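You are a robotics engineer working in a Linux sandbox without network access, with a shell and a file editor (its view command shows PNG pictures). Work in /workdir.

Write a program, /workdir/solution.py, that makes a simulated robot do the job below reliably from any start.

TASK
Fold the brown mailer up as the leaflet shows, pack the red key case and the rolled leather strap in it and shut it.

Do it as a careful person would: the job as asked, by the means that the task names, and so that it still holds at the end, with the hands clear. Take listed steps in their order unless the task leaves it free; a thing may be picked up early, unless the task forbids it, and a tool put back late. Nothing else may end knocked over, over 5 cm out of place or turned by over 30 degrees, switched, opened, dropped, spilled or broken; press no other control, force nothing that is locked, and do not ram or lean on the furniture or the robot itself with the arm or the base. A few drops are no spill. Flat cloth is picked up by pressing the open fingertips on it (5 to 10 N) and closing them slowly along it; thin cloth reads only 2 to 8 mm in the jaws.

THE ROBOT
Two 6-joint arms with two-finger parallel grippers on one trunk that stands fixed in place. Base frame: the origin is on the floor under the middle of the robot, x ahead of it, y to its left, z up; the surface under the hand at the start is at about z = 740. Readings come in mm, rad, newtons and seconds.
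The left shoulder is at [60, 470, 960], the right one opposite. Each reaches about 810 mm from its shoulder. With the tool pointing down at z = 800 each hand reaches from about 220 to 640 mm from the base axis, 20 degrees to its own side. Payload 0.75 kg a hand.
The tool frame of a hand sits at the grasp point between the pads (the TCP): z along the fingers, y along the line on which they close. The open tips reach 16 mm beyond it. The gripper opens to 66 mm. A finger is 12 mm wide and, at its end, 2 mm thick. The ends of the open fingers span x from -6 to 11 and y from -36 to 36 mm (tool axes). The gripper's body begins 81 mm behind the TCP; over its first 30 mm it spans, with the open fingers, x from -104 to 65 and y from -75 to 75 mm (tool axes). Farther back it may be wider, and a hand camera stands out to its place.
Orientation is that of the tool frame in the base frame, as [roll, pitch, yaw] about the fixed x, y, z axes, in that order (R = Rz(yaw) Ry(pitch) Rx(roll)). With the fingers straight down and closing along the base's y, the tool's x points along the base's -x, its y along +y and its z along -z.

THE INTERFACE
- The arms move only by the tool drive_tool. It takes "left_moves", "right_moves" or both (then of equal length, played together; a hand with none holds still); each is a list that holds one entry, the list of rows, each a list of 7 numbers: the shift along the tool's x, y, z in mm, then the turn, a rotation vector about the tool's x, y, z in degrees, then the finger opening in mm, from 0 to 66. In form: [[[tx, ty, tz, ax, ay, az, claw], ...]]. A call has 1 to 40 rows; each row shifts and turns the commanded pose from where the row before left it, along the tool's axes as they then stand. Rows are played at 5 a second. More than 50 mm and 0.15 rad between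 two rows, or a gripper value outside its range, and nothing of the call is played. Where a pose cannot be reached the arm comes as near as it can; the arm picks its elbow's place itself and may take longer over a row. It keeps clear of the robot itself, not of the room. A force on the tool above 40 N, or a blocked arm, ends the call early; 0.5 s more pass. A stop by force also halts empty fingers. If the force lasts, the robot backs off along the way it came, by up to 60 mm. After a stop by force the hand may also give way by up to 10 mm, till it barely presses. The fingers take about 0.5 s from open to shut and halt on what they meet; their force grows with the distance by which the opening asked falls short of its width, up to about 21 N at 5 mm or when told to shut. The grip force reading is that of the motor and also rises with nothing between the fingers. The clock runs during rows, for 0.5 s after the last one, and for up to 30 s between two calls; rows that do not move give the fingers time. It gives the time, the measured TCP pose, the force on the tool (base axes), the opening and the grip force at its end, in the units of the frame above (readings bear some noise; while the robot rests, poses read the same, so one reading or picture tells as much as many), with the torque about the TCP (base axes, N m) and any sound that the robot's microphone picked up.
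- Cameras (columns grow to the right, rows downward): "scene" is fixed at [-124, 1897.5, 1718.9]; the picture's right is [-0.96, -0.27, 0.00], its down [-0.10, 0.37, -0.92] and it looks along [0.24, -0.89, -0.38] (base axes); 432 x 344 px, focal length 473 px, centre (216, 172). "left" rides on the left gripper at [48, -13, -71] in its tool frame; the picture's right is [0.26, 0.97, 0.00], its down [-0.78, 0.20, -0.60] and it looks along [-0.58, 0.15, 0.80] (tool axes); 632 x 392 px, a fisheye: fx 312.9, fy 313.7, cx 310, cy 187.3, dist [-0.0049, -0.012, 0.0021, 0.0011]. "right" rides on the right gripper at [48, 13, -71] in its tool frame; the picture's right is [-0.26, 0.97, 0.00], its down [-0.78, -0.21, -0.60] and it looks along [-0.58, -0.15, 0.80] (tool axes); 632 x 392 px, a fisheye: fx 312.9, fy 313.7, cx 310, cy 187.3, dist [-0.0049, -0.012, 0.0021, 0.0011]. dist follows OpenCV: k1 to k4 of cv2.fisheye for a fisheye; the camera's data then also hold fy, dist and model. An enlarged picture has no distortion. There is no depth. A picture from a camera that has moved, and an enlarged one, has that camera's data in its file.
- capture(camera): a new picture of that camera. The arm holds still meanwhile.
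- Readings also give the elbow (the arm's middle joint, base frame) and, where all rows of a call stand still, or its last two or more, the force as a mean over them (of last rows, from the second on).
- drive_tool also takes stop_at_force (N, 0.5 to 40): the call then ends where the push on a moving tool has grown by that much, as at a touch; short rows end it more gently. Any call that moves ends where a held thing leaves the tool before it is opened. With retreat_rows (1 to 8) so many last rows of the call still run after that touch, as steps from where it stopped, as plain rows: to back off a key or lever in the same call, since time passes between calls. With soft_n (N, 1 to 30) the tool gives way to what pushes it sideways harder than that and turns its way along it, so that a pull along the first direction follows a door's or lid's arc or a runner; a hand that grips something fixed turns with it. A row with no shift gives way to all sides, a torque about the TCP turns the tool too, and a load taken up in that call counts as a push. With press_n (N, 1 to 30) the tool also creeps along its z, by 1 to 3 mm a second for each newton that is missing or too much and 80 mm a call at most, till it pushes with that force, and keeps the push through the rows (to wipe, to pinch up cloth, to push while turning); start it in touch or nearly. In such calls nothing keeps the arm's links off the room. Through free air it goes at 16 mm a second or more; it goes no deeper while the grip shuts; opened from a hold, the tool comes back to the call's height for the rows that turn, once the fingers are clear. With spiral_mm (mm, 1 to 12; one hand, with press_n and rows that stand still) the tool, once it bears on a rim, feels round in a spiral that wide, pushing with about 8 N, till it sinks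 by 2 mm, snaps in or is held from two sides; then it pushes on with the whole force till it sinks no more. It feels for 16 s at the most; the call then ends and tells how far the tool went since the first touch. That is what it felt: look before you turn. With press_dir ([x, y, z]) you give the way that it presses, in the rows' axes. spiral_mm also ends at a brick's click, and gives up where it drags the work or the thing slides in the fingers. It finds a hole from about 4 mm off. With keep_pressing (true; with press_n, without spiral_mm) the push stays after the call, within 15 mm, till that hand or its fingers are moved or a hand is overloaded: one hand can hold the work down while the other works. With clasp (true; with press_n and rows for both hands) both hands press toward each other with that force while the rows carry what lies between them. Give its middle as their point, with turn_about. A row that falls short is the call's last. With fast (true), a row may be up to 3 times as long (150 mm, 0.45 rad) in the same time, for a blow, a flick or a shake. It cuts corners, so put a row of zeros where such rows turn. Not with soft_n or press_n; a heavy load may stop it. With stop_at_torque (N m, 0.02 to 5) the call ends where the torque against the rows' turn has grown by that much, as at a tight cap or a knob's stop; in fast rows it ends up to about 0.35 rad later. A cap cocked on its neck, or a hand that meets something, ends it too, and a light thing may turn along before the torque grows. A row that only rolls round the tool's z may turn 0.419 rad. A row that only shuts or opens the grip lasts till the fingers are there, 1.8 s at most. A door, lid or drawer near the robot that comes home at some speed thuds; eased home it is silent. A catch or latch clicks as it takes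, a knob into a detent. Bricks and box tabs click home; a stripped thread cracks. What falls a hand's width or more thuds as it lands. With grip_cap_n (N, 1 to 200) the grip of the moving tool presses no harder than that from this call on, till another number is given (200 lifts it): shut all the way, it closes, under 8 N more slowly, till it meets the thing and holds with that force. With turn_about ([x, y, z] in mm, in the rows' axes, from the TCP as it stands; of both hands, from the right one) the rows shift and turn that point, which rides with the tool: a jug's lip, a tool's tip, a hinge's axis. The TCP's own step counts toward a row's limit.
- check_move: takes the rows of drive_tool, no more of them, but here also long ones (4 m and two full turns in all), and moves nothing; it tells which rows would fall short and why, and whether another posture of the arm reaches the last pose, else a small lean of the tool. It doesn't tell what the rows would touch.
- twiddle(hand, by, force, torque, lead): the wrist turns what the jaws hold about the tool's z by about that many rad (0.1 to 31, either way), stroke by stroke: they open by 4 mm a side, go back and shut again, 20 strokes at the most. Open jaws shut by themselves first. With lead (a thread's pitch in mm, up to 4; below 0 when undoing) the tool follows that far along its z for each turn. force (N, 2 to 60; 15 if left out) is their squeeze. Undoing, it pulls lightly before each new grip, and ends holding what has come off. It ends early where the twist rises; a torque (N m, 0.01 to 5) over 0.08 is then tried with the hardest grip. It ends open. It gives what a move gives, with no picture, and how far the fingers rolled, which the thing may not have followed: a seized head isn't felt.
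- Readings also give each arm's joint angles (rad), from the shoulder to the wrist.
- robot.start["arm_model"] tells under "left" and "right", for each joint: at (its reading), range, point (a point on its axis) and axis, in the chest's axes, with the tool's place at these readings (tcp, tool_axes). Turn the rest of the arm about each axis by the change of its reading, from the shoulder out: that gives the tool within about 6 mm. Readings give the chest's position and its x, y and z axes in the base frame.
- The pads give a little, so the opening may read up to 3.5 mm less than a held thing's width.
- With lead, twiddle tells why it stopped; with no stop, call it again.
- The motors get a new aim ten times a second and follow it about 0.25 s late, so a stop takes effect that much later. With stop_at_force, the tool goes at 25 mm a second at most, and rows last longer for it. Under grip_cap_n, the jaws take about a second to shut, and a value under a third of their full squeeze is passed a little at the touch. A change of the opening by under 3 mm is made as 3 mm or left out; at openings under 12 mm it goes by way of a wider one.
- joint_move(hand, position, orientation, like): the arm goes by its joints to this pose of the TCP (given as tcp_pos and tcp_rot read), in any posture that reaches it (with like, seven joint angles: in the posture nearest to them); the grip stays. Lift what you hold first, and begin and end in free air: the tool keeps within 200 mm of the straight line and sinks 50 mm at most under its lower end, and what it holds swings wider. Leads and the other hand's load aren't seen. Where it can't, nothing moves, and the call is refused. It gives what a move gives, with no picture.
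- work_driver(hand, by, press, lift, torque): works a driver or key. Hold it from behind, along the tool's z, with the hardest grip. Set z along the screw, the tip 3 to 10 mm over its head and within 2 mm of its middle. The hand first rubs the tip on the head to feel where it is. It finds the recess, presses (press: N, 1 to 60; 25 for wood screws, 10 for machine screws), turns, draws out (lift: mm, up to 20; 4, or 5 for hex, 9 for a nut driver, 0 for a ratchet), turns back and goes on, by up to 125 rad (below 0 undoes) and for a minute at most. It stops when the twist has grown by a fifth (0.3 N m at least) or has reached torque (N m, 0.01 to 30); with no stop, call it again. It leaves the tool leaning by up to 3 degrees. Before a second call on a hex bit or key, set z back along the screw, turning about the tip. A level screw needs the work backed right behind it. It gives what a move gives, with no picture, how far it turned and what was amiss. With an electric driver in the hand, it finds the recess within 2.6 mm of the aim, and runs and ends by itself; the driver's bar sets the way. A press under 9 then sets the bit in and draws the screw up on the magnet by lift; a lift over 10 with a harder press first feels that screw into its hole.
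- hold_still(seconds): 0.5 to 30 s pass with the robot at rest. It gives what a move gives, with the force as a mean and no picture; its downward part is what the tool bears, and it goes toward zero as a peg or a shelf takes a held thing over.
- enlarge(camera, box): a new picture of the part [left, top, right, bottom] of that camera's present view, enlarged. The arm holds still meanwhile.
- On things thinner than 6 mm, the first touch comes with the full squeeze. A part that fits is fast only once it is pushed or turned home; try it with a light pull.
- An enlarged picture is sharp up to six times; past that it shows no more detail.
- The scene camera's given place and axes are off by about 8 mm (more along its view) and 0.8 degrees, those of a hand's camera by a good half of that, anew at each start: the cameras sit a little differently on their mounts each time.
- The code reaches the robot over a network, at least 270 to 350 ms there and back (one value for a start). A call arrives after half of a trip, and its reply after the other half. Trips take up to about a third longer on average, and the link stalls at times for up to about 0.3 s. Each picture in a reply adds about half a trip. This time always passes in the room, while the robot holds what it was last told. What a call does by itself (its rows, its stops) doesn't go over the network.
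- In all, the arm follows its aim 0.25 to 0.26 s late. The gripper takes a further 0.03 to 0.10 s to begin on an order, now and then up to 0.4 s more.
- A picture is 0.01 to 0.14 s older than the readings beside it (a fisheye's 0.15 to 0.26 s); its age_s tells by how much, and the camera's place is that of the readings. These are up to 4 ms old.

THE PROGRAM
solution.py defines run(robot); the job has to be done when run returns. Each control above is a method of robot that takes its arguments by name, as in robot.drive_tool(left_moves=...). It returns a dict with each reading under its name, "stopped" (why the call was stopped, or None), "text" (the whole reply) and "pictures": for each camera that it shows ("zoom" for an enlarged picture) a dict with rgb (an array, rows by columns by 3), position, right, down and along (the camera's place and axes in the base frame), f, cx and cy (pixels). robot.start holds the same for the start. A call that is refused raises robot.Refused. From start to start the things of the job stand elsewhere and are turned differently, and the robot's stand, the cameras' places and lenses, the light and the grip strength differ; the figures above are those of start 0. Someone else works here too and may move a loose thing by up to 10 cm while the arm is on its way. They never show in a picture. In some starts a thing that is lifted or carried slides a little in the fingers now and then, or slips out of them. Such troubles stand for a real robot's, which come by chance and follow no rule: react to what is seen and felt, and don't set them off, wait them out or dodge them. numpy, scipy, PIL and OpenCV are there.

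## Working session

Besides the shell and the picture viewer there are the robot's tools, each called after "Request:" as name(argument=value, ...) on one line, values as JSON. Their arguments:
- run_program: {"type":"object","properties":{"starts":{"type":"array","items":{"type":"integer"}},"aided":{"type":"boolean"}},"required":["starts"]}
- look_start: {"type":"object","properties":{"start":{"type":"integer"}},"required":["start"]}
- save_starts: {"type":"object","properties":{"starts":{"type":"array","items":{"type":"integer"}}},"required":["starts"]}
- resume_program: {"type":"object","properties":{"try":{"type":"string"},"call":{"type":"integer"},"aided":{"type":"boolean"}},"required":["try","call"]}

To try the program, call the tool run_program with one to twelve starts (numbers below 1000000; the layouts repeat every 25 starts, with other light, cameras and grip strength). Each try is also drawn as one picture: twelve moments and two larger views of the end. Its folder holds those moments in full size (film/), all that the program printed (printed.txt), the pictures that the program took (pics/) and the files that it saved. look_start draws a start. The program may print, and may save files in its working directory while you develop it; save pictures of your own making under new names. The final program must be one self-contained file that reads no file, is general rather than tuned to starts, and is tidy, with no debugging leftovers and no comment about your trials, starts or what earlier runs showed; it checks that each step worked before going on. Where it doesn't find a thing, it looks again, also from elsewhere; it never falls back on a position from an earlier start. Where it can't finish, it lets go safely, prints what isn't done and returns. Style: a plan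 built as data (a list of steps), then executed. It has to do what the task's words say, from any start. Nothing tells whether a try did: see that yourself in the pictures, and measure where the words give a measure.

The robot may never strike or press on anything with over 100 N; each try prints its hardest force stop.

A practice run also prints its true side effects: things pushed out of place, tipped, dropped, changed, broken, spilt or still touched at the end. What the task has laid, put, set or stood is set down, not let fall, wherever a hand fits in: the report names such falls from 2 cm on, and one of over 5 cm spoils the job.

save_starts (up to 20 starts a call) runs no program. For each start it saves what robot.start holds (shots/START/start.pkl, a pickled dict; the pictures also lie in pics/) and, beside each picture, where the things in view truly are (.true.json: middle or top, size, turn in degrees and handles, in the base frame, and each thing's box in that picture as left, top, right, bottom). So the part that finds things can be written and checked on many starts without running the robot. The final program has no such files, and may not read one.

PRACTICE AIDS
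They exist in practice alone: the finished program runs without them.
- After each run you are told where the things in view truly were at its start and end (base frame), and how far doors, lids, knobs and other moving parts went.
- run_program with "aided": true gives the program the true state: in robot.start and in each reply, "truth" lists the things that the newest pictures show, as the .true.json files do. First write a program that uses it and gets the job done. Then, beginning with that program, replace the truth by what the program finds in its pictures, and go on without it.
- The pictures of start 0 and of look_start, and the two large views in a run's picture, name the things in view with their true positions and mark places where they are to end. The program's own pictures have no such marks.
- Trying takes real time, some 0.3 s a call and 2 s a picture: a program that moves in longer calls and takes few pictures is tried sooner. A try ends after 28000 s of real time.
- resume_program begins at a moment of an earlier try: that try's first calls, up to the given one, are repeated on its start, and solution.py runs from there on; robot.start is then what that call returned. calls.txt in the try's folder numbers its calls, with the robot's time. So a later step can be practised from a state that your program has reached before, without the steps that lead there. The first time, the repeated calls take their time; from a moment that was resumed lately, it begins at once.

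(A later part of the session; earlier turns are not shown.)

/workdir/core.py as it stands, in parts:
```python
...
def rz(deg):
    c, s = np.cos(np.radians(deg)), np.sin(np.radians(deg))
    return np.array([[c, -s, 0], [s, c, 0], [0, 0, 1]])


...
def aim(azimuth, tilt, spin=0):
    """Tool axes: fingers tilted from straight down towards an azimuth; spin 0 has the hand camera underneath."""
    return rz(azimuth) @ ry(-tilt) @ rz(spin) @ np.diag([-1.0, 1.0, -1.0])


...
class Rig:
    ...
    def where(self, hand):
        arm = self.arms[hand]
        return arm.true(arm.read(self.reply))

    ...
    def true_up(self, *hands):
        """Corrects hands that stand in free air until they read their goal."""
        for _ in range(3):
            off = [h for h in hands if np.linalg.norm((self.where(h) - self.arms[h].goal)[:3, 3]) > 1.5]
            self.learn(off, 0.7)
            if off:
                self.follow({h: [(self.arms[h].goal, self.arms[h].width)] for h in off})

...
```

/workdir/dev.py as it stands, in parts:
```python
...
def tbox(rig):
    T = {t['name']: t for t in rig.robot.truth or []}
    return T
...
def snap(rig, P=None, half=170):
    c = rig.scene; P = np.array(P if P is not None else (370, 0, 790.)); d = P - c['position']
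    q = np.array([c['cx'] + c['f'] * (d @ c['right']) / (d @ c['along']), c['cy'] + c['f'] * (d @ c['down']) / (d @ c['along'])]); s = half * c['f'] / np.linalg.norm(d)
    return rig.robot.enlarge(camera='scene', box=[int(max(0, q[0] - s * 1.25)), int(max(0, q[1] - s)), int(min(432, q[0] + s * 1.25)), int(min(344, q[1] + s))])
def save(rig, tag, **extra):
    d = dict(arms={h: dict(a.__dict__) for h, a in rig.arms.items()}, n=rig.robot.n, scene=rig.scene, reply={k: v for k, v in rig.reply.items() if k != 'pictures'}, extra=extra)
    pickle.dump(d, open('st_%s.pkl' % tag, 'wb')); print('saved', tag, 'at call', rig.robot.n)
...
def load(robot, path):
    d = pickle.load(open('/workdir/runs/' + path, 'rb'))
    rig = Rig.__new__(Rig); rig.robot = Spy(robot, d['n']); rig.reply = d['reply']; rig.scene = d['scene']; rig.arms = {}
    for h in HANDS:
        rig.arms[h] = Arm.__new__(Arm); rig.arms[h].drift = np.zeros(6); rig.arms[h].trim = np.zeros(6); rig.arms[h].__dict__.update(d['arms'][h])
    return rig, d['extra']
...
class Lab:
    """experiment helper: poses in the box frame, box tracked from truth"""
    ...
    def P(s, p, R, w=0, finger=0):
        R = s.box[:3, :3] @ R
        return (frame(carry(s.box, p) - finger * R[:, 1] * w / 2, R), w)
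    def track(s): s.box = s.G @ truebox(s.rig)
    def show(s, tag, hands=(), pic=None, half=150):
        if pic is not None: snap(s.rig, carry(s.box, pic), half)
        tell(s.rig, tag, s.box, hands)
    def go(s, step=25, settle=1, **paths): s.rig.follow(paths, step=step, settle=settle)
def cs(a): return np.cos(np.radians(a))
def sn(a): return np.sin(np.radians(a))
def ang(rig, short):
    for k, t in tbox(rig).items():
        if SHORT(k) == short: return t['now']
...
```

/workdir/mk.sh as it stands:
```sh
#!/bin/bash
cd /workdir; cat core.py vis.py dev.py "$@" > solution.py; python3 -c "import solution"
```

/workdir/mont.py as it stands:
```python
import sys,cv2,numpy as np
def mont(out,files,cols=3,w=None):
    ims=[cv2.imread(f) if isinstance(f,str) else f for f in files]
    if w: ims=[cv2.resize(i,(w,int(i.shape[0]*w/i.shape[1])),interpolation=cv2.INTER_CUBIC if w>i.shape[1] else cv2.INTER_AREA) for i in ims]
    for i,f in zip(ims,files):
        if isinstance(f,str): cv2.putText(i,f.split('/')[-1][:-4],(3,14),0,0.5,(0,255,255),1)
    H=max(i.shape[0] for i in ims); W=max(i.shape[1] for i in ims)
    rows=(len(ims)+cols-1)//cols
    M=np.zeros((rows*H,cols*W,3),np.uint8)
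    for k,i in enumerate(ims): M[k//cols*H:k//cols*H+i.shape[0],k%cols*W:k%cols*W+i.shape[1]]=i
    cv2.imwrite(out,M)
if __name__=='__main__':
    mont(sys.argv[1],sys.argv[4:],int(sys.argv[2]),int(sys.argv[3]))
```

Request:
resume_program(try="017_start13", call=42, aided=true)

```text
start 13: the program ran to its end; ended at 128 s after 36 calls; force stops 0; side effects: order box is still touched; picture: runs/021_start13/film.png
truly, at the start (base frame, mm): brown mailer middle [320.0, -93.0, 741.0], turned -85.0 degrees; red key case middle [383.0, -435.0, 748.0], turned 19.0 degrees; brown mailer inside top [324.0, -93.0, 743.0], turned -85.0 degrees; rolled leather strap middle [370.0, 283.0, 751.0], turned -90.0 degrees; brown mailer right inner wall middle [337.0, -281.0, 741.0], turned to 0.0 degrees (shut 90.0, open 0.0); brown mailer right wall top middle [334.0, -247.0, 741.0], turned to 0.0 degrees (shut 90.0, open 0.0); brown mailer right outer wall middle [331.0, -213.0, 741.0], turned to -0.0 degrees (shut 90.0, open 0.0); brown mailer right back ear middle [414.0, -193.0, 741.0], turned to 0.0 degrees (shut 90.0, open 0.0); brown mailer left back ear middle [393.0, 23.0, 741.0], turned to 0.0 degrees (shut 90.0, open 0.0); brown mailer left outer wall middle [308.0, 26.0, 741.0], turned to -0.0 degrees (shut 90.0, open 0.0); brown mailer left wall top middle [305.0, 61.0, 741.0], turned to 0.0 degrees (shut 90.0, open 0.0); brown mailer right front ear middle [246.0, -209.0, 741.0], turned to -0.0 degrees (shut 90.0, open 0.0); brown mailer left inner wall middle [302.0, 95.0, 741.0], turned to 0.0 degrees (shut 90.0, open 0.0); brown mailer left lid wing middle [479.0, 23.0, 741.0], turned to 0.0 degrees (shut 90.0, open 0.0); brown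 mailer back wall middle [405.0, -85.0, 741.0], turned to -0.0 degrees (shut 90.0, open 0.0); brown mailer left front ear middle [226.0, 7.0, 741.0], turned to -0.0 degrees (shut 90.0, open 0.0)
truly, at the end (base frame, mm): brown mailer middle [369.0, -37.0, 741.0], turned -89.0 degrees; red key case middle [383.0, -435.0, 748.0], turned 19.0 degrees; brown mailer inside top [373.0, -36.0, 743.0], turned -89.0 degrees; rolled leather strap middle [370.0, 283.0, 751.0], turned -90.0 degrees; brown mailer left outer wall middle [367.0, 83.0, 741.0], turned to 0.0 degrees (shut 90.0, open 0.0); brown mailer left back ear middle [452.0, 74.0, 742.0], turned to 0.1 degrees (shut 90.0, open 0.0); brown mailer right back ear middle [455.0, -144.0, 742.0], turned to -0.0 degrees (shut 90.0, open 0.0); brown mailer left wall top middle [367.0, 118.0, 742.0], turned to 0.0 degrees (shut 90.0, open 0.0); brown mailer back wall middle [455.0, -35.0, 741.0], turned to 0.0 degrees (shut 90.0, open 0.0); brown mailer left front ear middle [283.0, 71.0, 742.0], turned to 0.0 degrees (shut 90.0, open 0.0); brown mailer right outer wall middle [371.0, -157.0, 742.0], turned to 0.0 degrees (shut 90.0, open 0.0); brown mailer right wall top middle [372.0, -191.0, 742.0], turned to -0.0 degrees (shut 90.0, open 0.0); brown mailer left inner wall middle [366.0, 153.0, 742.0], turned to 0.0 degrees (shut 90.0, open 0.0); brown mailer right lid wing middle [540.0, -134.0, 742.0], turned to 0.1 degrees (shut 90.0, open 0.0); brown mailer right inner wall middle [372.0, -226.0, 742.0], turned to -0.0 degrees (shut 90.0, open 0.0); brown mailer front wall middle [284.0, -38.0, 742.0], turned to 0.1 degrees (shut 90.0, open 0.0)
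truly, parts that move: brown mailer right inner wall turns from 90 (shut) to 0 (open) degrees: 0 at the start, 0 to 0 on the way, -0 at the end; brown mailer right wall top turns from 90 (shut) to 0 (open) degrees: 0 at the start, 0 to 0 on the way, -0 at the end; brown mailer right outer wall turns from 90 (shut) to 0 (open) degrees: -0 at the start, -0 to 0.1 on the way, 0 at the end; brown mailer right back ear turns from 90 (shut) to 0 (open) degrees: 0 at the start, 0 to 0.2 on the way, -0 at the end; brown mailer left back ear turns from 90 (shut) to 0 (open) degrees: 0 at the start, 0 to 0.1 on the way, 0.1 at the end; brown mailer left outer wall turns from 90 (shut) to 0 (open) degrees: -0 at the start, -0 to -0 on the way, 0 at the end; brown mailer left wall top turns from 90 (shut) to 0 (open) degrees: 0 at the start, 0 to 0 on the way, 0 at the end; brown mailer right front ear turns from 90 (shut) to 0 (open) degrees: -0 at the start, -0 to 6.1 on the way, 0.6 at the end
[46 91s] hold box [368.0, -36.0, 741.0] 1.0 t0  | l tip [26.2 59.2  6. ] err [ 1.2 -4.8 10. ] F [-2.   2.9 15.5] w 0.0
[51 99s] near box [369.0, -36.0, 741.0] 1.0 t0  | r tip [ -81.4 -109.4    9.3] err [-0.4  0.7 -0.2] F [-4.1 -5.8  3.5] w 65.6
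[53 101s] touch box [369.0, -36.0, 741.0] 1.0 t0  | r tip [ -79.5 -101.8    9.5] err [ 0.5  1.3 -0.1] F [-4.5 -5.2  2.4] w 65.6
[54 103s] pin RfrontE box [369.0, -36.0, 741.0] 1.0 t0  | r tip [ -79.1 -100.3    9.5] err [ 0.9 -1.2 -0.1] F [-4.8 -6.6  3.2] w 66.0
    2.1:r47.2 a3.4 | 3.9:r47.7 a5.7 | 0.6:r47.4 a8.3
[62 110s] rel box [369.0, -36.0, 741.0] 1.0 t0 RfrontE=1
[67 117s] near box [369.0, -36.0, 741.0] 1.0 t0  | r tip [  81.  -131.5   13.2] err [ 1.  -0.1  1.6] F [-6.2 -2.6  4.3] w 29.6
[69 119s] touch box [369.0, -36.0, 741.0] 1.0 t0  | r tip [  80.4 -124.2   13.1] err [0.4 0.2 1.5] F [-6.9 -3.2  5.4] w 29.6
[70 121s] pin RbackE box [369.0, -36.0, 741.0] 1.0 t0  | r tip [  81.6 -123.8   13.1] err [ 1.6 -3.5  1.5] F [-8.3 -5.8  5.5] w 29.6
    -0.0:r49.4 a3.5 | -0.0:r45.4 a8.4 | -0.0:r45.5 a11.7
[78 128s] rel box [369.0, -37.0, 741.0] 1.0 t0
```

```bash
cd /workdir && ls runs/021_start13/pics | grep zoom.png | tr '\n' ' ' && python3 mont.py pics/m.png 3 500 $(ls runs/021_start13/pics/*zoom.png | tail -12)
```

```text
055_zoom.png 060_zoom.png 066_zoom.png 069_zoom.png 071_zoom.png 073_zoom.png 075_zoom.png 078_zoom.png 085_zoom.png 088_zoom.png 090_zoom.png 092_zoom.png 094_zoom.png 097_zoom.png 
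```

View /workdir/pics/m.png

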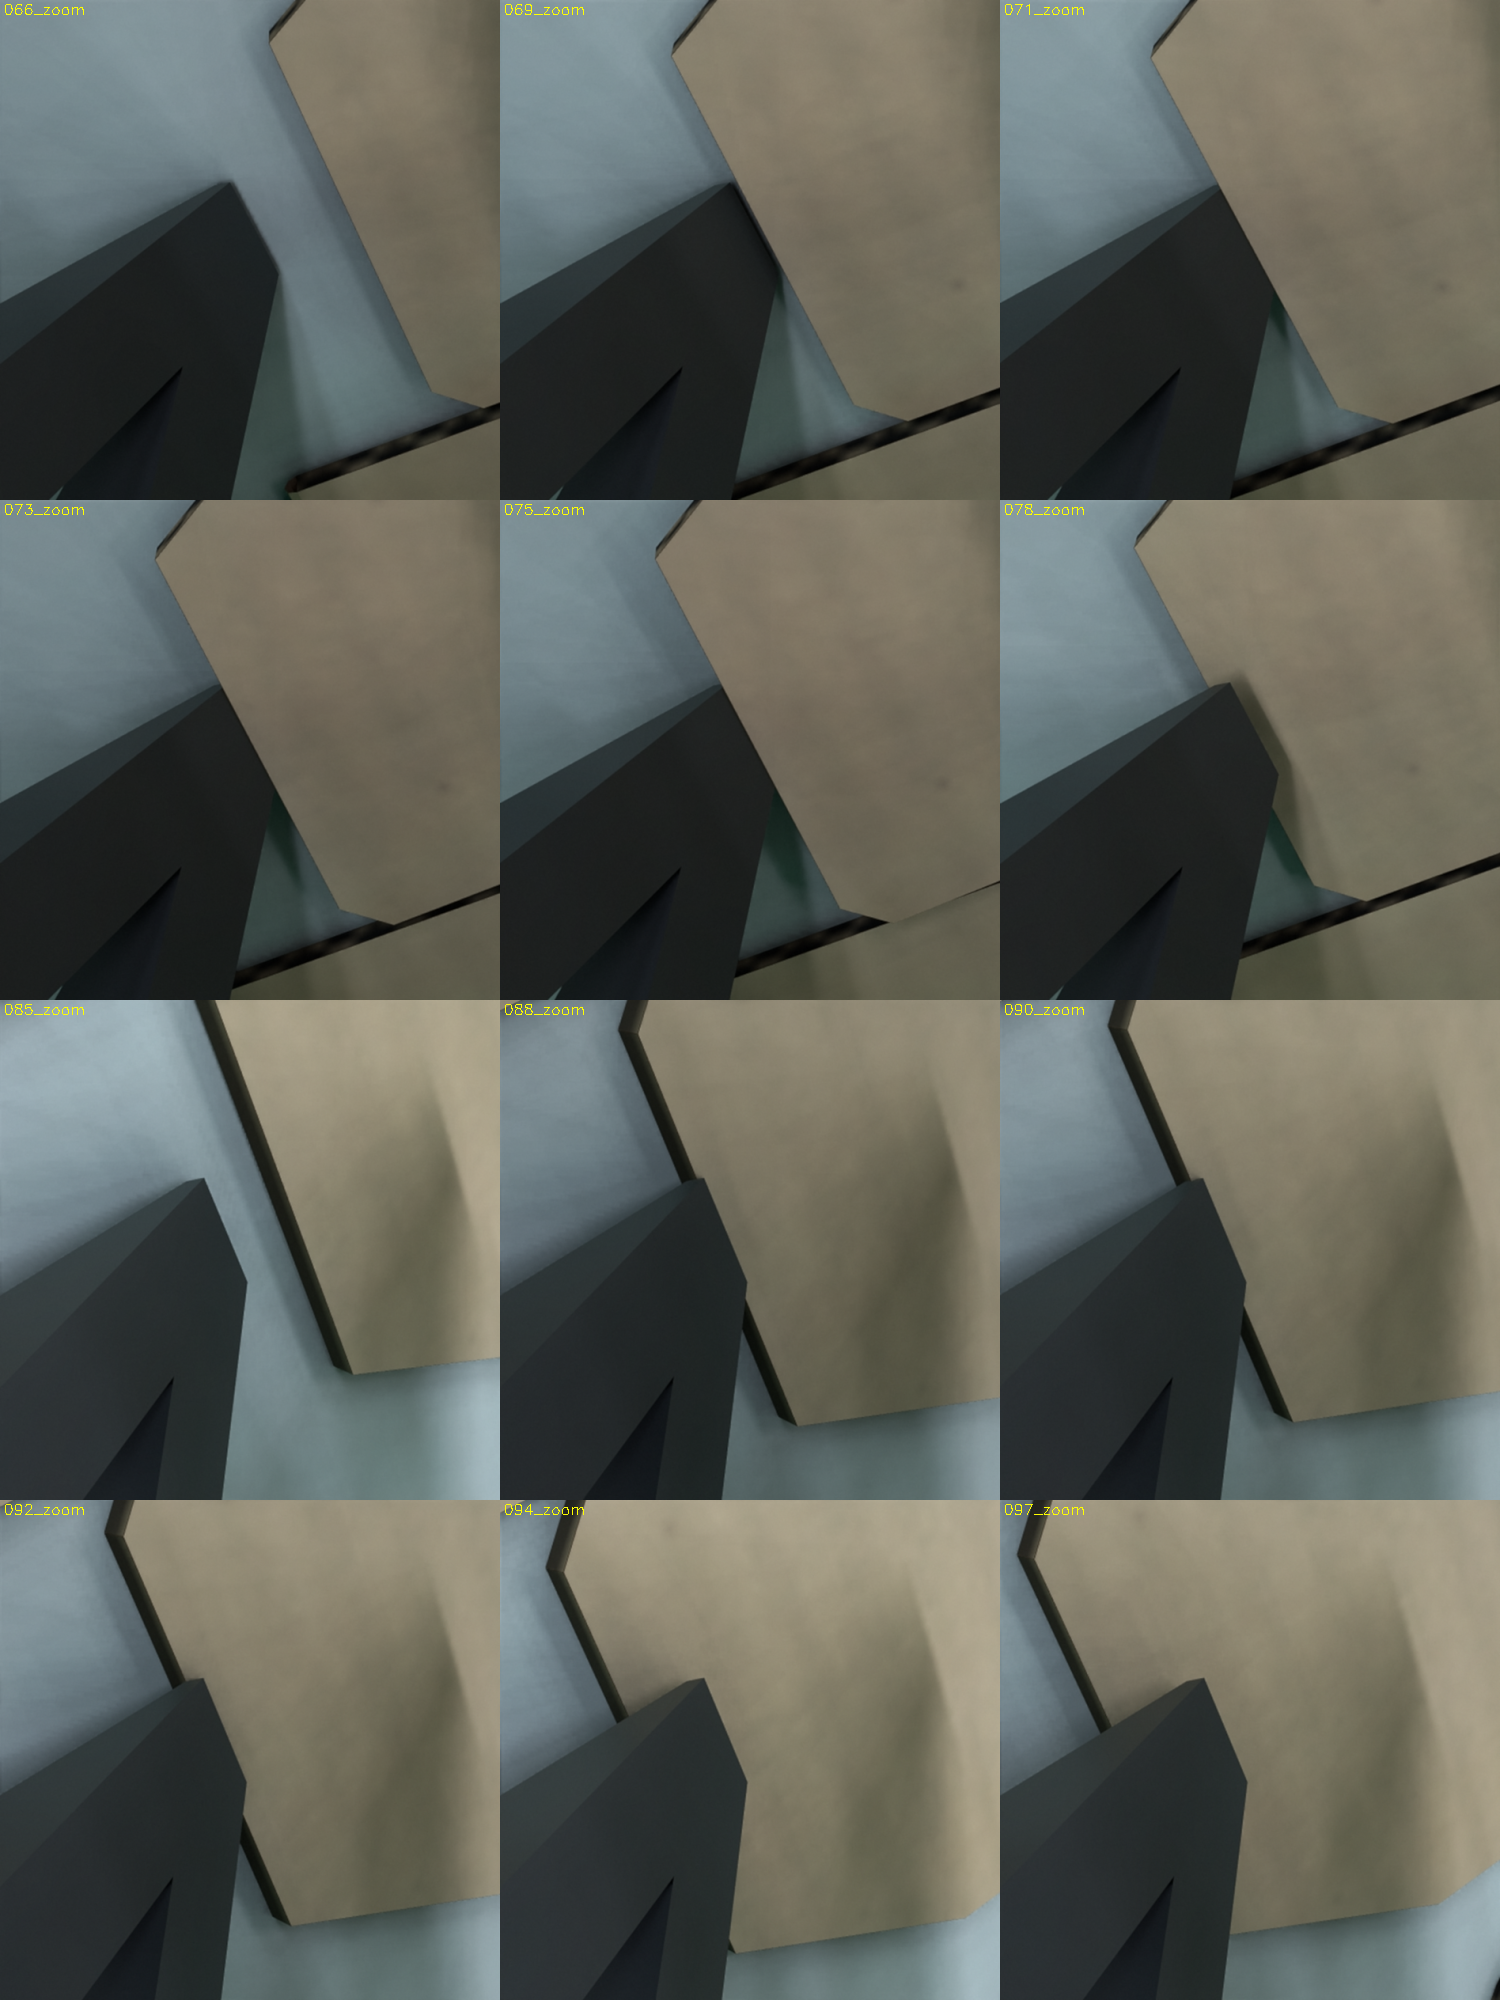

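```bash
cd /workdir && cat > e4.py <<'EOF'
def run(robot):
    rig,ex=load(robot,'017_start13/st_drag.pkl'); L=Lab(rig,ex['box'],ex['G']); P=L.P
    RL=aim(-70,10,0)
    def trial(name,c,az,r,R,w,f,over,step):
        d=rz(az)[:,0]; c=np.array(c,float)
        Q=lambda rad,a,z=0:P(c-d*rad*cs(a)+[0,0,z+rad*sn(a)],R,w,f)
        L.go(right=[Q(r+10,0,50),Q(r+10,0,8)],step=30); rig.true_up('right')
        L.go(right=[Q(r+6,0,0)],step=6); L.track(); L.show('near',['right'])
        L.go(right=[Q(r-over,0,0.3)],step=4); L.show('pin '+name,['right'])
        L.go(right=[Q(r-over,a,0.5) for a in (12,24,36,48)],step=step); L.show('lift',['right'])
        L.go(right=[Q(r+15,40,10),Q(r+15,40,40)],step=20); L.show('rel'); L.track()
    L.go(right=[P((-60,-120,70),aim(40,0,0))]); L.go(left=[P((30,70,60),RL),P((25,62,12),RL)],step=30); L.go(left=[P((25,64,-8),RL)],step=6); snap(rig); L.show('hold',['left']); L.track()
    trial('RfrontE',(-80,-85,0),90,50,aim(90,12,-90),66,-1,13,15)
    trial('RbackE',(80,-85,0),90,50,aim(90,12,-90),20,-1,13,5)
    trial('Rinner',(0,-155,0),90,65,aim(90,12,-90),66,-1,10,15)
    trial('front',(-54,-50,0),0,63,aim(0,10,90),66,1,15,15)
    snap(rig)
EOF
./mk.sh e4.py
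```

```text
(no output)
```

Request:
resume_program(try="017_start13", call=42, aided=true)

```text
start 13: the program ran to its end; ended at 140 s after 28 calls; force stops 0; side effects: order box is still touched; picture: runs/022_start13/film.png
truly, at the start (base frame, mm): brown mailer middle [320.0, -93.0, 741.0], turned -85.0 degrees; red key case middle [383.0, -435.0, 748.0], turned 19.0 degrees; brown mailer inside top [324.0, -93.0, 743.0], turned -85.0 degrees; rolled leather strap middle [370.0, 283.0, 751.0], turned -90.0 degrees; brown mailer right inner wall middle [337.0, -281.0, 741.0], turned to 0.0 degrees (shut 90.0, open 0.0); brown mailer right wall top middle [334.0, -247.0, 741.0], turned to 0.0 degrees (shut 90.0, open 0.0); brown mailer right outer wall middle [331.0, -213.0, 741.0], turned to -0.0 degrees (shut 90.0, open 0.0); brown mailer right back ear middle [414.0, -193.0, 741.0], turned to 0.0 degrees (shut 90.0, open 0.0); brown mailer left back ear middle [393.0, 23.0, 741.0], turned to 0.0 degrees (shut 90.0, open 0.0); brown mailer left outer wall middle [308.0, 26.0, 741.0], turned to -0.0 degrees (shut 90.0, open 0.0); brown mailer left wall top middle [305.0, 61.0, 741.0], turned to 0.0 degrees (shut 90.0, open 0.0); brown mailer right front ear middle [246.0, -209.0, 741.0], turned to -0.0 degrees (shut 90.0, open 0.0); brown mailer left inner wall middle [302.0, 95.0, 741.0], turned to 0.0 degrees (shut 90.0, open 0.0); brown mailer left lid wing middle [479.0, 23.0, 741.0], turned to 0.0 degrees (shut 90.0, open 0.0); brown mailer back wall middle [405.0, -85.0, 741.0], turned to -0.0 degrees (shut 90.0, open 0.0); brown mailer left front ear middle [226.0, 7.0, 741.0], turned to -0.0 degrees (shut 90.0,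 open 0.0)
truly, at the end (base frame, mm): brown mailer middle [380.0, -35.0, 741.0], turned -85.0 degrees; red key case middle [383.0, -435.0, 748.0], turned 19.0 degrees; brown mailer inside top [384.0, -35.0, 743.0], turned -85.0 degrees; rolled leather strap middle [370.0, 283.0, 751.0], turned -90.0 degrees; brown mailer left outer wall middle [370.0, 85.0, 741.0], turned to 0.0 degrees (shut 90.0, open 0.0); brown mailer left back ear middle [455.0, 80.0, 742.0], turned to 0.1 degrees (shut 90.0, open 0.0); brown mailer back wall middle [465.0, -28.0, 741.0], turned to 0.0 degrees (shut 90.0, open 0.0); brown mailer left wall top middle [368.0, 120.0, 742.0], turned to 0.0 degrees (shut 90.0, open 0.0); brown mailer left front ear middle [287.0, 67.0, 742.0], turned to 0.0 degrees (shut 90.0, open 0.0); brown mailer front wall middle [295.0, -42.0, 742.0], turned to 1.0 degrees (shut 90.0, open 0.0); brown mailer right front ear middle [305.0, -150.0, 746.0], turned to 8.9 degrees (shut 90.0, open 0.0); brown mailer left inner wall middle [365.0, 154.0, 742.0], turned to 0.0 degrees (shut 90.0, open 0.0); brown mailer left lid wing middle [541.0, 78.0, 742.0], turned to 0.0 degrees (shut 90.0, open 0.0); brown mailer lid middle [549.0, -22.0, 742.0], turned to -0.0 degrees (shut 90.0, open 0.0); brown mailer right outer wall middle [389.0, -154.0, 742.0], turned to 0.1 degrees (shut 90.0, open 0.0); brown mailer right wall top middle [392.0, -189.0, 742.0], turned to 0.5 degrees (shut 90.0, open 0.0)
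truly, parts that move: brown mailer right inner wall turns from 90 (shut) to 0 (open) degrees: 0 at the start, 0 to 23.3 on the way, 5.9 at the end; brown mailer right wall top turns from 90 (shut) to 0 (open) degrees: 0 at the start, 0 to 15.5 on the way, 0.5 at the end; brown mailer right outer wall turns from 90 (shut) to 0 (open) degrees: -0 at the start, -0 to 0.1 on the way, 0.1 at the end; brown mailer right back ear turns from 90 (shut) to 0 (open) degrees: 0 at the start, 0 to 31.2 on the way, 11.6 at the end; brown mailer left back ear turns from 90 (shut) to 0 (open) degrees: 0 at the start, 0 to 0.1 on the way, 0.1 at the end; brown mailer left outer wall turns from 90 (shut) to 0 (open) degrees: -0 at the start, -0 to -0 on the way, 0 at the end; brown mailer left wall top turns from 90 (shut) to 0 (open) degrees: 0 at the start, 0 to 0 on the way, 0 at the end; brown mailer right front ear turns from 90 (shut) to 0 (open) degrees: -0 at the start, -0 to 26.7 on the way, 8.9 at the end
[46 92s] hold box [368.0, -36.0, 741.0] 1.0 t0  | l tip [27.3 60.   4.5] err [ 2.3 -4.  12.5] F [-2.8  3.9 17.8] w 0.0
[49 98s] near box [369.0, -36.0, 741.0] 1.0 t0  | r tip [ -80.2 -108.1    7.2] err [0.8 0.6 0.3] F [-5.5 -6.9  6.4] w 66.0
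[50 100s] pin RfrontE box [369.0, -36.0, 741.0] 1.0 t0  | r tip [-77.1 -99.5   6.6] err [ 2.9 -9.7 -0.6] F [ -9.4 -18.   14.9] w 66.0
[51 102s] lift box [370.0, -32.0, 741.0] -1.0 t0 RfrontE=27 | r tip [-80.6 -87.6  29.4] err [ -0.6 -10.1  -5.4] F [ -4.9 -10.   -4.2] w 66.0
[52 104s] rel box [370.0, -32.0, 741.0] -2.0 t0 RfrontE=9
[54 108s] near box [370.0, -32.0, 741.0] -2.0 t0  | r tip [  80.7 -127.4    2.9] err [0.7 3.9 0.8] F [-7.2 -4.9  2.8] w 20.0
[55 110s] pin RbackE box [372.0, -33.0, 741.0] 0.0 t0  | r tip [  85.5 -122.1    2.4] err [ 5.5 -9.9  0. ] F [-11.1 -12.7   7.5] w 20.8
[56 113s] lift box [374.0, -33.0, 741.0] 1.0 t0 RbackE=31 | r tip [  90.8 -113.9   28.3] err [ 10.8 -13.9  -1.8] F [-1.1 -7.7 -3.2] w 20.8
[57 115s] rel box [374.0, -33.0, 741.0] 1.0 t0 RbackE=12
[60 120s] near box [374.0, -33.0, 741.0] 1.0 t0 RbackE=12 RfrontE=9 | r tip [   0.4 -193.7    6.7] err [ 0.4  0.  -0.2] F [-5.8 -3.6  3.2] w 65.6
[61 122s] pin Rinner box [374.0, -33.0, 741.0] 1.0 t0 RbackE=12 RfrontE=9 | r tip [   1.2 -185.5    6.4] err [ 1.2 -7.8 -0.8] F [-9.2 -9.3  4. ] w 66.0
[62 124s] lift box [375.0, -33.0, 741.0] 2.0 t0 RbackE=12 RfrontE=9 Rinner=23 Rtop=16 | r tip [   4.3 -172.7   46.2] err [  4.3 -13.2  -2. ] F [-3.8 -9.  -2.8] w 66.0
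[63 126s] rel box [375.0, -33.0, 741.0] 2.0 t0 RfrontE=9 Rinner=6
[66 133s] near box [375.0, -34.0, 741.0] 2.0 t0 RfrontE=9 | r tip [-89.4 -50.4   6.5] err [ 1.1 -1.4  0.8] F [-5.1 -5.6  9.5] w 66.0
[67 135s] pin front box [376.0, -34.0, 741.0] 2.0 t0 RfrontE=9 | r tip [-83.3 -47.6   6.3] err [-13.8   2.4   0.3] F [-12.5 -11.2   7.6] w 66.0
[68 137s] lift box [380.0, -35.0, 741.0] 5.0 t0 front=1 RfrontE=9 | r tip [-54.1 -51.2  41.8] err [-0.5 -1.2 -0.1] F [-0.5 -0.2 -5.9] w 65.6
[69 139s] rel box [380.0, -35.0, 741.0] 5.0 t0 front=1 RfrontE=9
```

```bash
cd /workdir
cat > e4.py <<'EOF'
def run(robot):
    rig,ex=load(robot,'017_start13/st_drag.pkl'); L=Lab(rig,ex['box'],ex['G']); P=L.P
    RL=aim(-70,10,0)
    def F(): return L.box[:3,:3].T@rig.reply['right_ft_force']
    def E(): return L.box[:3,:3].T@(rig.where('right')-rig.arms['right'].goal)[:3,3]
    def QQ(c,az,R,w,f):
        d=rz(az)[:,0]; c=np.array(c,float)
        return lambda rad,a,z=0:P(c-d*rad*cs(a)+[0,0,z+rad*sn(a)],R,w,f)
    L.go(right=[P((-60,-120,70),aim(40,0,0))]); L.go(left=[P((30,70,60),RL),P((25,62,12),RL)],step=30); L.go(left=[P((25,64,-8),RL)],step=6); snap(rig); L.show('hold',['left']); L.track()
    Q=QQ((-80,-85,0),90,aim(90,12,-90),66,-1); r=50
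    L.go(right=[Q(r+10,0,50),Q(r+10,0,8)],step=30); rig.true_up('right')
    L.go(right=[Q(r+6,0,0),Q(r-12,0,0.3)],step=4)
    L.go(right=[Q(r-o,a,0.5) for a,o in ((15,12),(30,11),(45,9),(60,7),(70,5))],step=12); L.show('lift',['right'])
    L.go(right=[Q(r+15,55,10)],step=20); L.show('rel'); L.track()
    # reference arc in the air, 75 mm higher
    angs=list(range(20,161,20)); ref={}
    Q=QQ((-85,-85,1.5),90,aim(90,35,-90),0,0)
    L.go(right=[Q(40,0,75)],step=20)
    for a in angs:
        L.go(right=[Q(40,a-10,75),Q(40,a,75)],step=8); ref[a]=(F(),E())
    L.go(right=[Q(70,0,75),Q(65,0,4),Q(40,5,0)],step=15); L.show('under',['right'])
    for a in angs:
        L.go(right=[Q(40,a-10),Q(40,a)],step=8); print(a,'ear',ang(rig,'RfrontE'),'dF',F()-ref[a][0],'dE',E()-ref[a][1],tbox(rig)['brown mailer']['centre'],ang(rig,'front'))
    L.go(right=[Q(40,175)],step=8); L.show('max',['right'],(-60,-60,20))
    L.go(right=[Q(45,a) for a in (150,120,90,60)]+[Q(70,40)],step=15); L.show('rel',[],(-60,-60,20))
    save(rig,'ear',box=L.box,G=L.G)
EOF
./mk.sh e4.py
```

```text
(no output)
```

Request:
resume_program(try="017_start13", call=42, aided=true)

```text
start 13: the program ran to its end; ended at 139 s after 32 calls; force stops 0; side effects: order box is still touched; picture: runs/023_start13/film.png
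truly, at the start (base frame, mm): brown mailer middle [320.0, -93.0, 741.0], turned -85.0 degrees; red key case middle [383.0, -435.0, 748.0], turned 19.0 degrees; brown mailer inside top [324.0, -93.0, 743.0], turned -85.0 degrees; rolled leather strap middle [370.0, 283.0, 751.0], turned -90.0 degrees; brown mailer right inner wall middle [337.0, -281.0, 741.0], turned to 0.0 degrees (shut 90.0, open 0.0); brown mailer right wall top middle [334.0, -247.0, 741.0], turned to 0.0 degrees (shut 90.0, open 0.0); brown mailer right outer wall middle [331.0, -213.0, 741.0], turned to -0.0 degrees (shut 90.0, open 0.0); brown mailer right back ear middle [414.0, -193.0, 741.0], turned to 0.0 degrees (shut 90.0, open 0.0); brown mailer left back ear middle [393.0, 23.0, 741.0], turned to 0.0 degrees (shut 90.0, open 0.0); brown mailer left outer wall middle [308.0, 26.0, 741.0], turned to -0.0 degrees (shut 90.0, open 0.0); brown mailer left wall top middle [305.0, 61.0, 741.0], turned to 0.0 degrees (shut 90.0, open 0.0); brown mailer right front ear middle [246.0, -209.0, 741.0], turned to -0.0 degrees (shut 90.0, open 0.0); brown mailer left inner wall middle [302.0, 95.0, 741.0], turned to 0.0 degrees (shut 90.0, open 0.0); brown mailer left lid wing middle [479.0, 23.0, 741.0], turned to 0.0 degrees (shut 90.0, open 0.0); brown mailer back wall middle [405.0, -85.0, 741.0], turned to -0.0 degrees (shut 90.0, open 0.0); brown mailer left front ear middle [226.0, 7.0, 741.0], turned to -0.0 degrees (shut 90.0, open 0.0)
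truly, at the end (base frame, mm): brown mailer middle [369.0, -35.0, 741.0], turned -90.0 degrees; red key case middle [383.0, -435.0, 748.0], turned 19.0 degrees; brown mailer inside top [373.0, -36.0, 743.0], turned -90.0 degrees; rolled leather strap middle [370.0, 283.0, 751.0], turned -90.0 degrees; brown mailer left outer wall middle [370.0, 85.0, 742.0], turned to 0.0 degrees (shut 90.0, open 0.0); brown mailer right front ear middle [285.0, -118.0, 765.0], turned to 94.3 degrees (shut 90.0, open 0.0); brown mailer left back ear middle [454.0, 73.0, 742.0], turned to 0.1 degrees (shut 90.0, open 0.0); brown mailer back wall middle [455.0, -36.0, 741.0], turned to 0.0 degrees (shut 90.0, open 0.0); brown mailer left wall top middle [370.0, 119.0, 742.0], turned to 0.0 degrees (shut 90.0, open 0.0); brown mailer right wall top middle [369.0, -190.0, 742.0], turned to -0.0 degrees (shut 90.0, open 0.0); brown mailer right outer wall middle [369.0, -155.0, 742.0], turned to 0.0 degrees (shut 90.0, open 0.0); brown mailer right inner wall middle [369.0, -225.0, 742.0], turned to -0.0 degrees (shut 90.0, open 0.0); brown mailer left front ear middle [286.0, 74.0, 742.0], turned to 0.0 degrees (shut 90.0, open 0.0); brown mailer left inner wall middle [370.0, 154.0, 742.0], turned to 0.0 degrees (shut 90.0, open 0.0); brown mailer front wall middle [284.0, -35.0, 742.0], turned to 0.0 degrees (shut 90.0, open 0.0); brown mailer left lid wing middle [539.0, 64.0, 742.0], turned to 0.0 degrees (shut 90.0, open 0.0)
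truly, parts that move: brown mailer right inner wall turns from 90 (shut) to 0 (open) degrees: 0 at the start, 0 to 0 on the way, -0 at the end; brown mailer right wall top turns from 90 (shut) to 0 (open) degrees: 0 at the start, 0 to 0 on the way, -0 at the end; brown mailer right outer wall turns from 90 (shut) to 0 (open) degrees: -0 at the start, -0 to 0.1 on the way, 0 at the end; brown mailer right back ear turns from 90 (shut) to 0 (open) degrees: 0 at the start, 0 to 0.2 on the way, 0.2 at the end; brown mailer left back ear turns from 90 (shut) to 0 (open) degrees: 0 at the start, 0 to 0.1 on the way, 0.1 at the end; brown mailer left outer wall turns from 90 (shut) to 0 (open) degrees: -0 at the start, -0 to -0 on the way, 0 at the end; brown mailer left wall top turns from 90 (shut) to 0 (open) degrees: 0 at the start, 0 to 0 on the way, 0 at the end; brown mailer right front ear turns from 90 (shut) to 0 (open) degrees: -0 at the start, -0 to 172 on the way, 94.3 at the end
[46 92s] hold box [368.0, -36.0, 741.0] 1.0 t0  | l tip [27.3 60.   4.5] err [ 2.3 -4.  12.5] F [-2.8  3.9 17.8] w 0.0
[51 102s] lift box [369.0, -35.0, 741.0] 0.0 t0 RfrontE=66 | r tip [-77.9 -68.8  53.2] err [ 2.1 -0.7  3.5] F [-3.1 -5.7  3. ] w 66.0
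[52 104s] rel box [369.0, -35.0, 741.0] 0.0 t0 RfrontE=30
[62 122s] under box [369.0, -35.0, 741.0] 0.0 t0 RfrontE=30 | r tip [ -83.9 -124.5    5.9] err [1.1 0.3 0.9] F [-3.9 -3.9  4.3] w 0.0
20 ear 34.4 dF [-2.  -2.6  0.5] dE [-0.1 -2.2 -1.7] [369.0, -35.0, 741.0] 0.1
40 ear 49.0 dF [ 2.6  1.5 -0.2] dE [ 0.8 -1.2  0.1] [369.0, -35.0, 741.0] 0.1
60 ear 62.2 dF [ 1.3 -1.  -0.5] dE [ 0.8 -2.4 -1.7] [369.0, -35.0, 741.0] 0.1
80 ear 80.1 dF [ 2.7 -0.7  0.5] dE [ 2.  -2.3 -0.6] [369.0, -35.0, 741.0] 0.3
100 ear 100.6 dF [ 0.1 -0.7  0.9] dE [ 1.7 -1.6 -0.7] [369.0, -35.0, 741.0] 0.3
120 ear 119.0 dF [ 0.6 -0.6  0.1] dE [ 1.9 -1.5  1. ] [369.0, -35.0, 741.0] 0.3
140 ear 140.6 dF [ 0.9 -0.6  1.5] dE [ 2.  -0.1  0.4] [369.0, -35.0, 741.0] 0.0
160 ear 162.6 dF [ 1.2 -1.   2.6] dE [ 1.5  0.7 -0.7] [369.0, -35.0, 741.0] 0.0
[72 135s] max box [369.0, -35.0, 741.0] 0.0 t0 RfrontE=172 | r tip [-82.  -43.9   9. ] err [3.  1.2 4. ] F [-6.3 -9.8 10.6] w 0.0
[74 139s] rel box [369.0, -35.0, 741.0] 0.0 t0 RfrontE=94
saved ear at call 74
```

```bash
cd /workdir
cat > e4.py <<'EOF'
def run(robot):
    rig,ex=load(robot,'023_start13/st_ear.pkl'); L=Lab(rig,ex['box'],ex['G']); P=L.P; L.track()
    def QQ(c,az,R,w,f):
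        d=rz(az)[:,0]; c=np.array(c,float)
        return lambda rad,a,z=0:P(c-d*rad*cs(a)+[0,0,z+rad*sn(a)],R,w,f)
    Q=QQ((-85,-85,1.5),90,aim(90,0,-90),0,0)
    L.go(right=[Q(75,50),Q(75,90),Q(65,120),Q(42,120)],step=20)
    for a in (80,60,35,8):
        L.go(right=[Q(42,b) for b in range(100,a,-15)]+[Q(42,a)],step=12); L.show('back to',['right'])
        L.go(right=[Q(42,b) for b in range(a+10,120,15)],step=15); L.show('rel')
    L.go(right=[Q(75,100)],step=20)
    Q=QQ((-54,-40,0),0,aim(0,16,90),20,1); r=63
    L.go(right=[Q(r+10,0,70),Q(r+8,0,8)],step=30); rig.true_up('right')
    L.go(right=[Q(r+4,0,-0.5),Q(r-12,0,-0.5)],step=4); L.show('pin',['right'])
    L.go(right=[Q(r-o,a,0.5) for a,o in ((15,12),(30,11),(45,9),(60,7))],step=20); L.show('lift',['right'])
    L.go(right=[Q(r+15,55,10)],step=20); L.show('rel',[],(-60,0,20)); L.track()
    save(rig,'front',box=L.box,G=L.G)
EOF
./mk.sh e4.py
```

```text
(no output)
```

Request:
resume_program(try="023_start13", call=74, aided=true)

```text
start 13: the program crashed; ended at 166 s after 11 calls; force stops 0; side effects: order box is still touched; picture: runs/024_start13/film.png
truly, at the start (base frame, mm): brown mailer middle [320.0, -93.0, 741.0], turned -85.0 degrees; red key case middle [383.0, -435.0, 748.0], turned 19.0 degrees; brown mailer inside top [324.0, -93.0, 743.0], turned -85.0 degrees; rolled leather strap middle [370.0, 283.0, 751.0], turned -90.0 degrees; brown mailer right inner wall middle [337.0, -281.0, 741.0], turned to 0.0 degrees (shut 90.0, open 0.0); brown mailer right wall top middle [334.0, -247.0, 741.0], turned to 0.0 degrees (shut 90.0, open 0.0); brown mailer right outer wall middle [331.0, -213.0, 741.0], turned to -0.0 degrees (shut 90.0, open 0.0); brown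 mailer right back ear middle [414.0, -193.0, 741.0], turned to 0.0 degrees (shut 90.0, open 0.0); brown mailer left back ear middle [393.0, 23.0, 741.0], turned to 0.0 degrees (shut 90.0, open 0.0); brown mailer left outer wall middle [308.0, 26.0, 741.0], turned to -0.0 degrees (shut 90.0, open 0.0); brown mailer left wall top middle [305.0, 61.0, 741.0], turned to 0.0 degrees (shut 90.0, open 0.0); brown mailer right front ear middle [246.0, -209.0, 741.0], turned to -0.0 degrees (shut 90.0, open 0.0); brown mailer left inner wall middle [302.0, 95.0, 741.0], turned to 0.0 degrees (shut 90.0, open 0.0); brown mailer left lid wing middle [479.0, 23.0, 741.0], turned to 0.0 degrees (shut 90.0, open 0.0); brown mailer back wall middle [405.0, -85.0, 741.0], turned to -0.0 degrees (shut 90.0, open 0.0); brown mailer left front ear middle [226.0, 7.0, 741.0], turned to -0.0 degrees (shut 90.0, open 0.0)
truly, at the end (base frame, mm): brown mailer middle [370.0, -36.0, 741.0], turned -90.0 degrees; red key case middle [383.0, -435.0, 748.0], turned 19.0 degrees; brown mailer inside top [374.0, -36.0, 743.0], turned -90.0 degrees; rolled leather strap middle [370.0, 283.0, 751.0], turned -90.0 degrees; brown mailer left outer wall middle [370.0, 84.0, 742.0], turned to 0.0 degrees (shut 90.0, open 0.0); brown mailer front wall middle [284.0, -35.0, 742.0], turned to 0.0 degrees (shut 90.0, open 0.0); brown mailer left back ear middle [454.0, 73.0, 742.0], turned to 0.1 degrees (shut 90.0, open 0.0); brown mailer right front ear middle [285.0, -139.0, 756.0], turned to 36.9 degrees (shut 90.0, open 0.0); brown mailer back wall middle [455.0, -36.0, 741.0], turned to 0.0 degrees (shut 90.0, open 0.0); brown mailer left wall top middle [370.0, 119.0, 742.0], turned to 0.0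 degrees (shut 90.0, open 0.0); brown mailer left front ear middle [286.0, 73.0, 742.0], turned to 0.0 degrees (shut 90.0, open 0.0); brown mailer left inner wall middle [370.0, 153.0, 742.0], turned to 0.0 degrees (shut 90.0, open 0.0); brown mailer right outer wall middle [369.0, -156.0, 742.0], turned to 0.0 degrees (shut 90.0, open 0.0); brown mailer left lid wing middle [540.0, 64.0, 742.0], turned to 0.0 degrees (shut 90.0, open 0.0); brown mailer lid middle [539.0, -37.0, 742.0], turned to -0.0 degrees (shut 90.0, open 0.0); brown mailer right wall top middle [369.0, -191.0, 742.0], turned to -0.0 degrees (shut 90.0, open 0.0)
truly, parts that move: brown mailer right inner wall turns from 90 (shut) to 0 (open) degrees: 0 at the start, 0 to 0 on the way, -0 at the end; brown mailer right wall top turns from 90 (shut) to 0 (open) degrees: 0 at the start, 0 to 0 on the way, -0 at the end; brown mailer right outer wall turns from 90 (shut) to 0 (open) degrees: -0 at the start, -0 to 0.1 on the way, 0 at the end; brown mailer right back ear turns from 90 (shut) to 0 (open) degrees: 0 at the start, 0 to 0.2 on the way, 0.2 at the end; brown mailer left back ear turns from 90 (shut) to 0 (open) degrees: 0 at the start, 0 to 0.1 on the way, 0.1 at the end; brown mailer left outer wall turns from 90 (shut) to 0 (open) degrees: -0 at the start, -0 to -0 on the way, 0 at the end; brown mailer left wall top turns from 90 (shut) to 0 (open) degrees: 0 at the start, 0 to 0 on the way, 0 at the end; brown mailer right front ear turns from 90 (shut) to 0 (open) degrees: -0 at the start, -0 to 172 on the way, 36.9 at the end
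[76 145s] back to box [369.0, -36.0, 741.0] 0.0 t0 RfrontE=75 | r tip [-83.3 -90.2  42.2] err [ 1.7  2.1 -0.7] F [ 5.9  9.3 -4.9] w 0.0
[77 146s] rel box [369.0, -36.0, 741.0] 0.0 t0 RfrontE=75
[78 148s] back to box [369.0, -36.0, 741.0] 0.0 t0 RfrontE=55 | r tip [ -82.7 -106.1   38.8] err [ 2.3 -0.1  0.9] F [ 4.8  8.5 -4.3] w 0.0
[79 150s] rel box [369.0, -36.0, 741.0] 0.0 t0 RfrontE=74
[80 152s] back to box [370.0, -36.0, 741.0] 0.0 t0 RfrontE=30 | r tip [ -82.8 -118.7   24.9] err [ 2.2  0.7 -0.7] F [1.7 2.9 2.9] w 0.0
[81 154s] rel box [370.0, -36.0, 741.0] 0.0 t0 RfrontE=62
[82 157s] back to box [370.0, -36.0, 741.0] 0.0 t0 RfrontE=6 | r tip [ -83.3 -124.8    7.8] err [1.7 1.8 0.4] F [0.8 2.4 4.1] w 0.0
[83 160s] rel box [370.0, -36.0, 741.0] 0.0 t0 RfrontE=37
  TEXT 85 ["right hand out of reach, approached as far as the arm can: row 18 (row 18: the arm would meet the robot's body; short by 17.0 mm and 0.0 rad)"]
Traceback (most recent call last):
  File "solution.py", line 514, in run
    L.go(right=[Q(r+10,0,70),Q(r+8,0,8)],step=30); rig.true_up('right')
    ~~~~^^^^^^^^^^^^^^^^^^^^^^^^^^^^^^^^^^^^^^^^^
  File "solution.py", line 492, in go
    def go(s, step=25, settle=1, **paths): s.rig.follow(paths, step=step, settle=settle)
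                                           ~~~~~~~~~~~~^^^^^^^^^^^^^^^^^^^^^^^^^^^^^^^^^
  File "solution.py", line 207, in follow
    raise Trouble('the arm was stopped: %s' % (self.reply['stopped'] or 'out of reach'))
<run_path>.Trouble: the arm was stopped: out of reach
```

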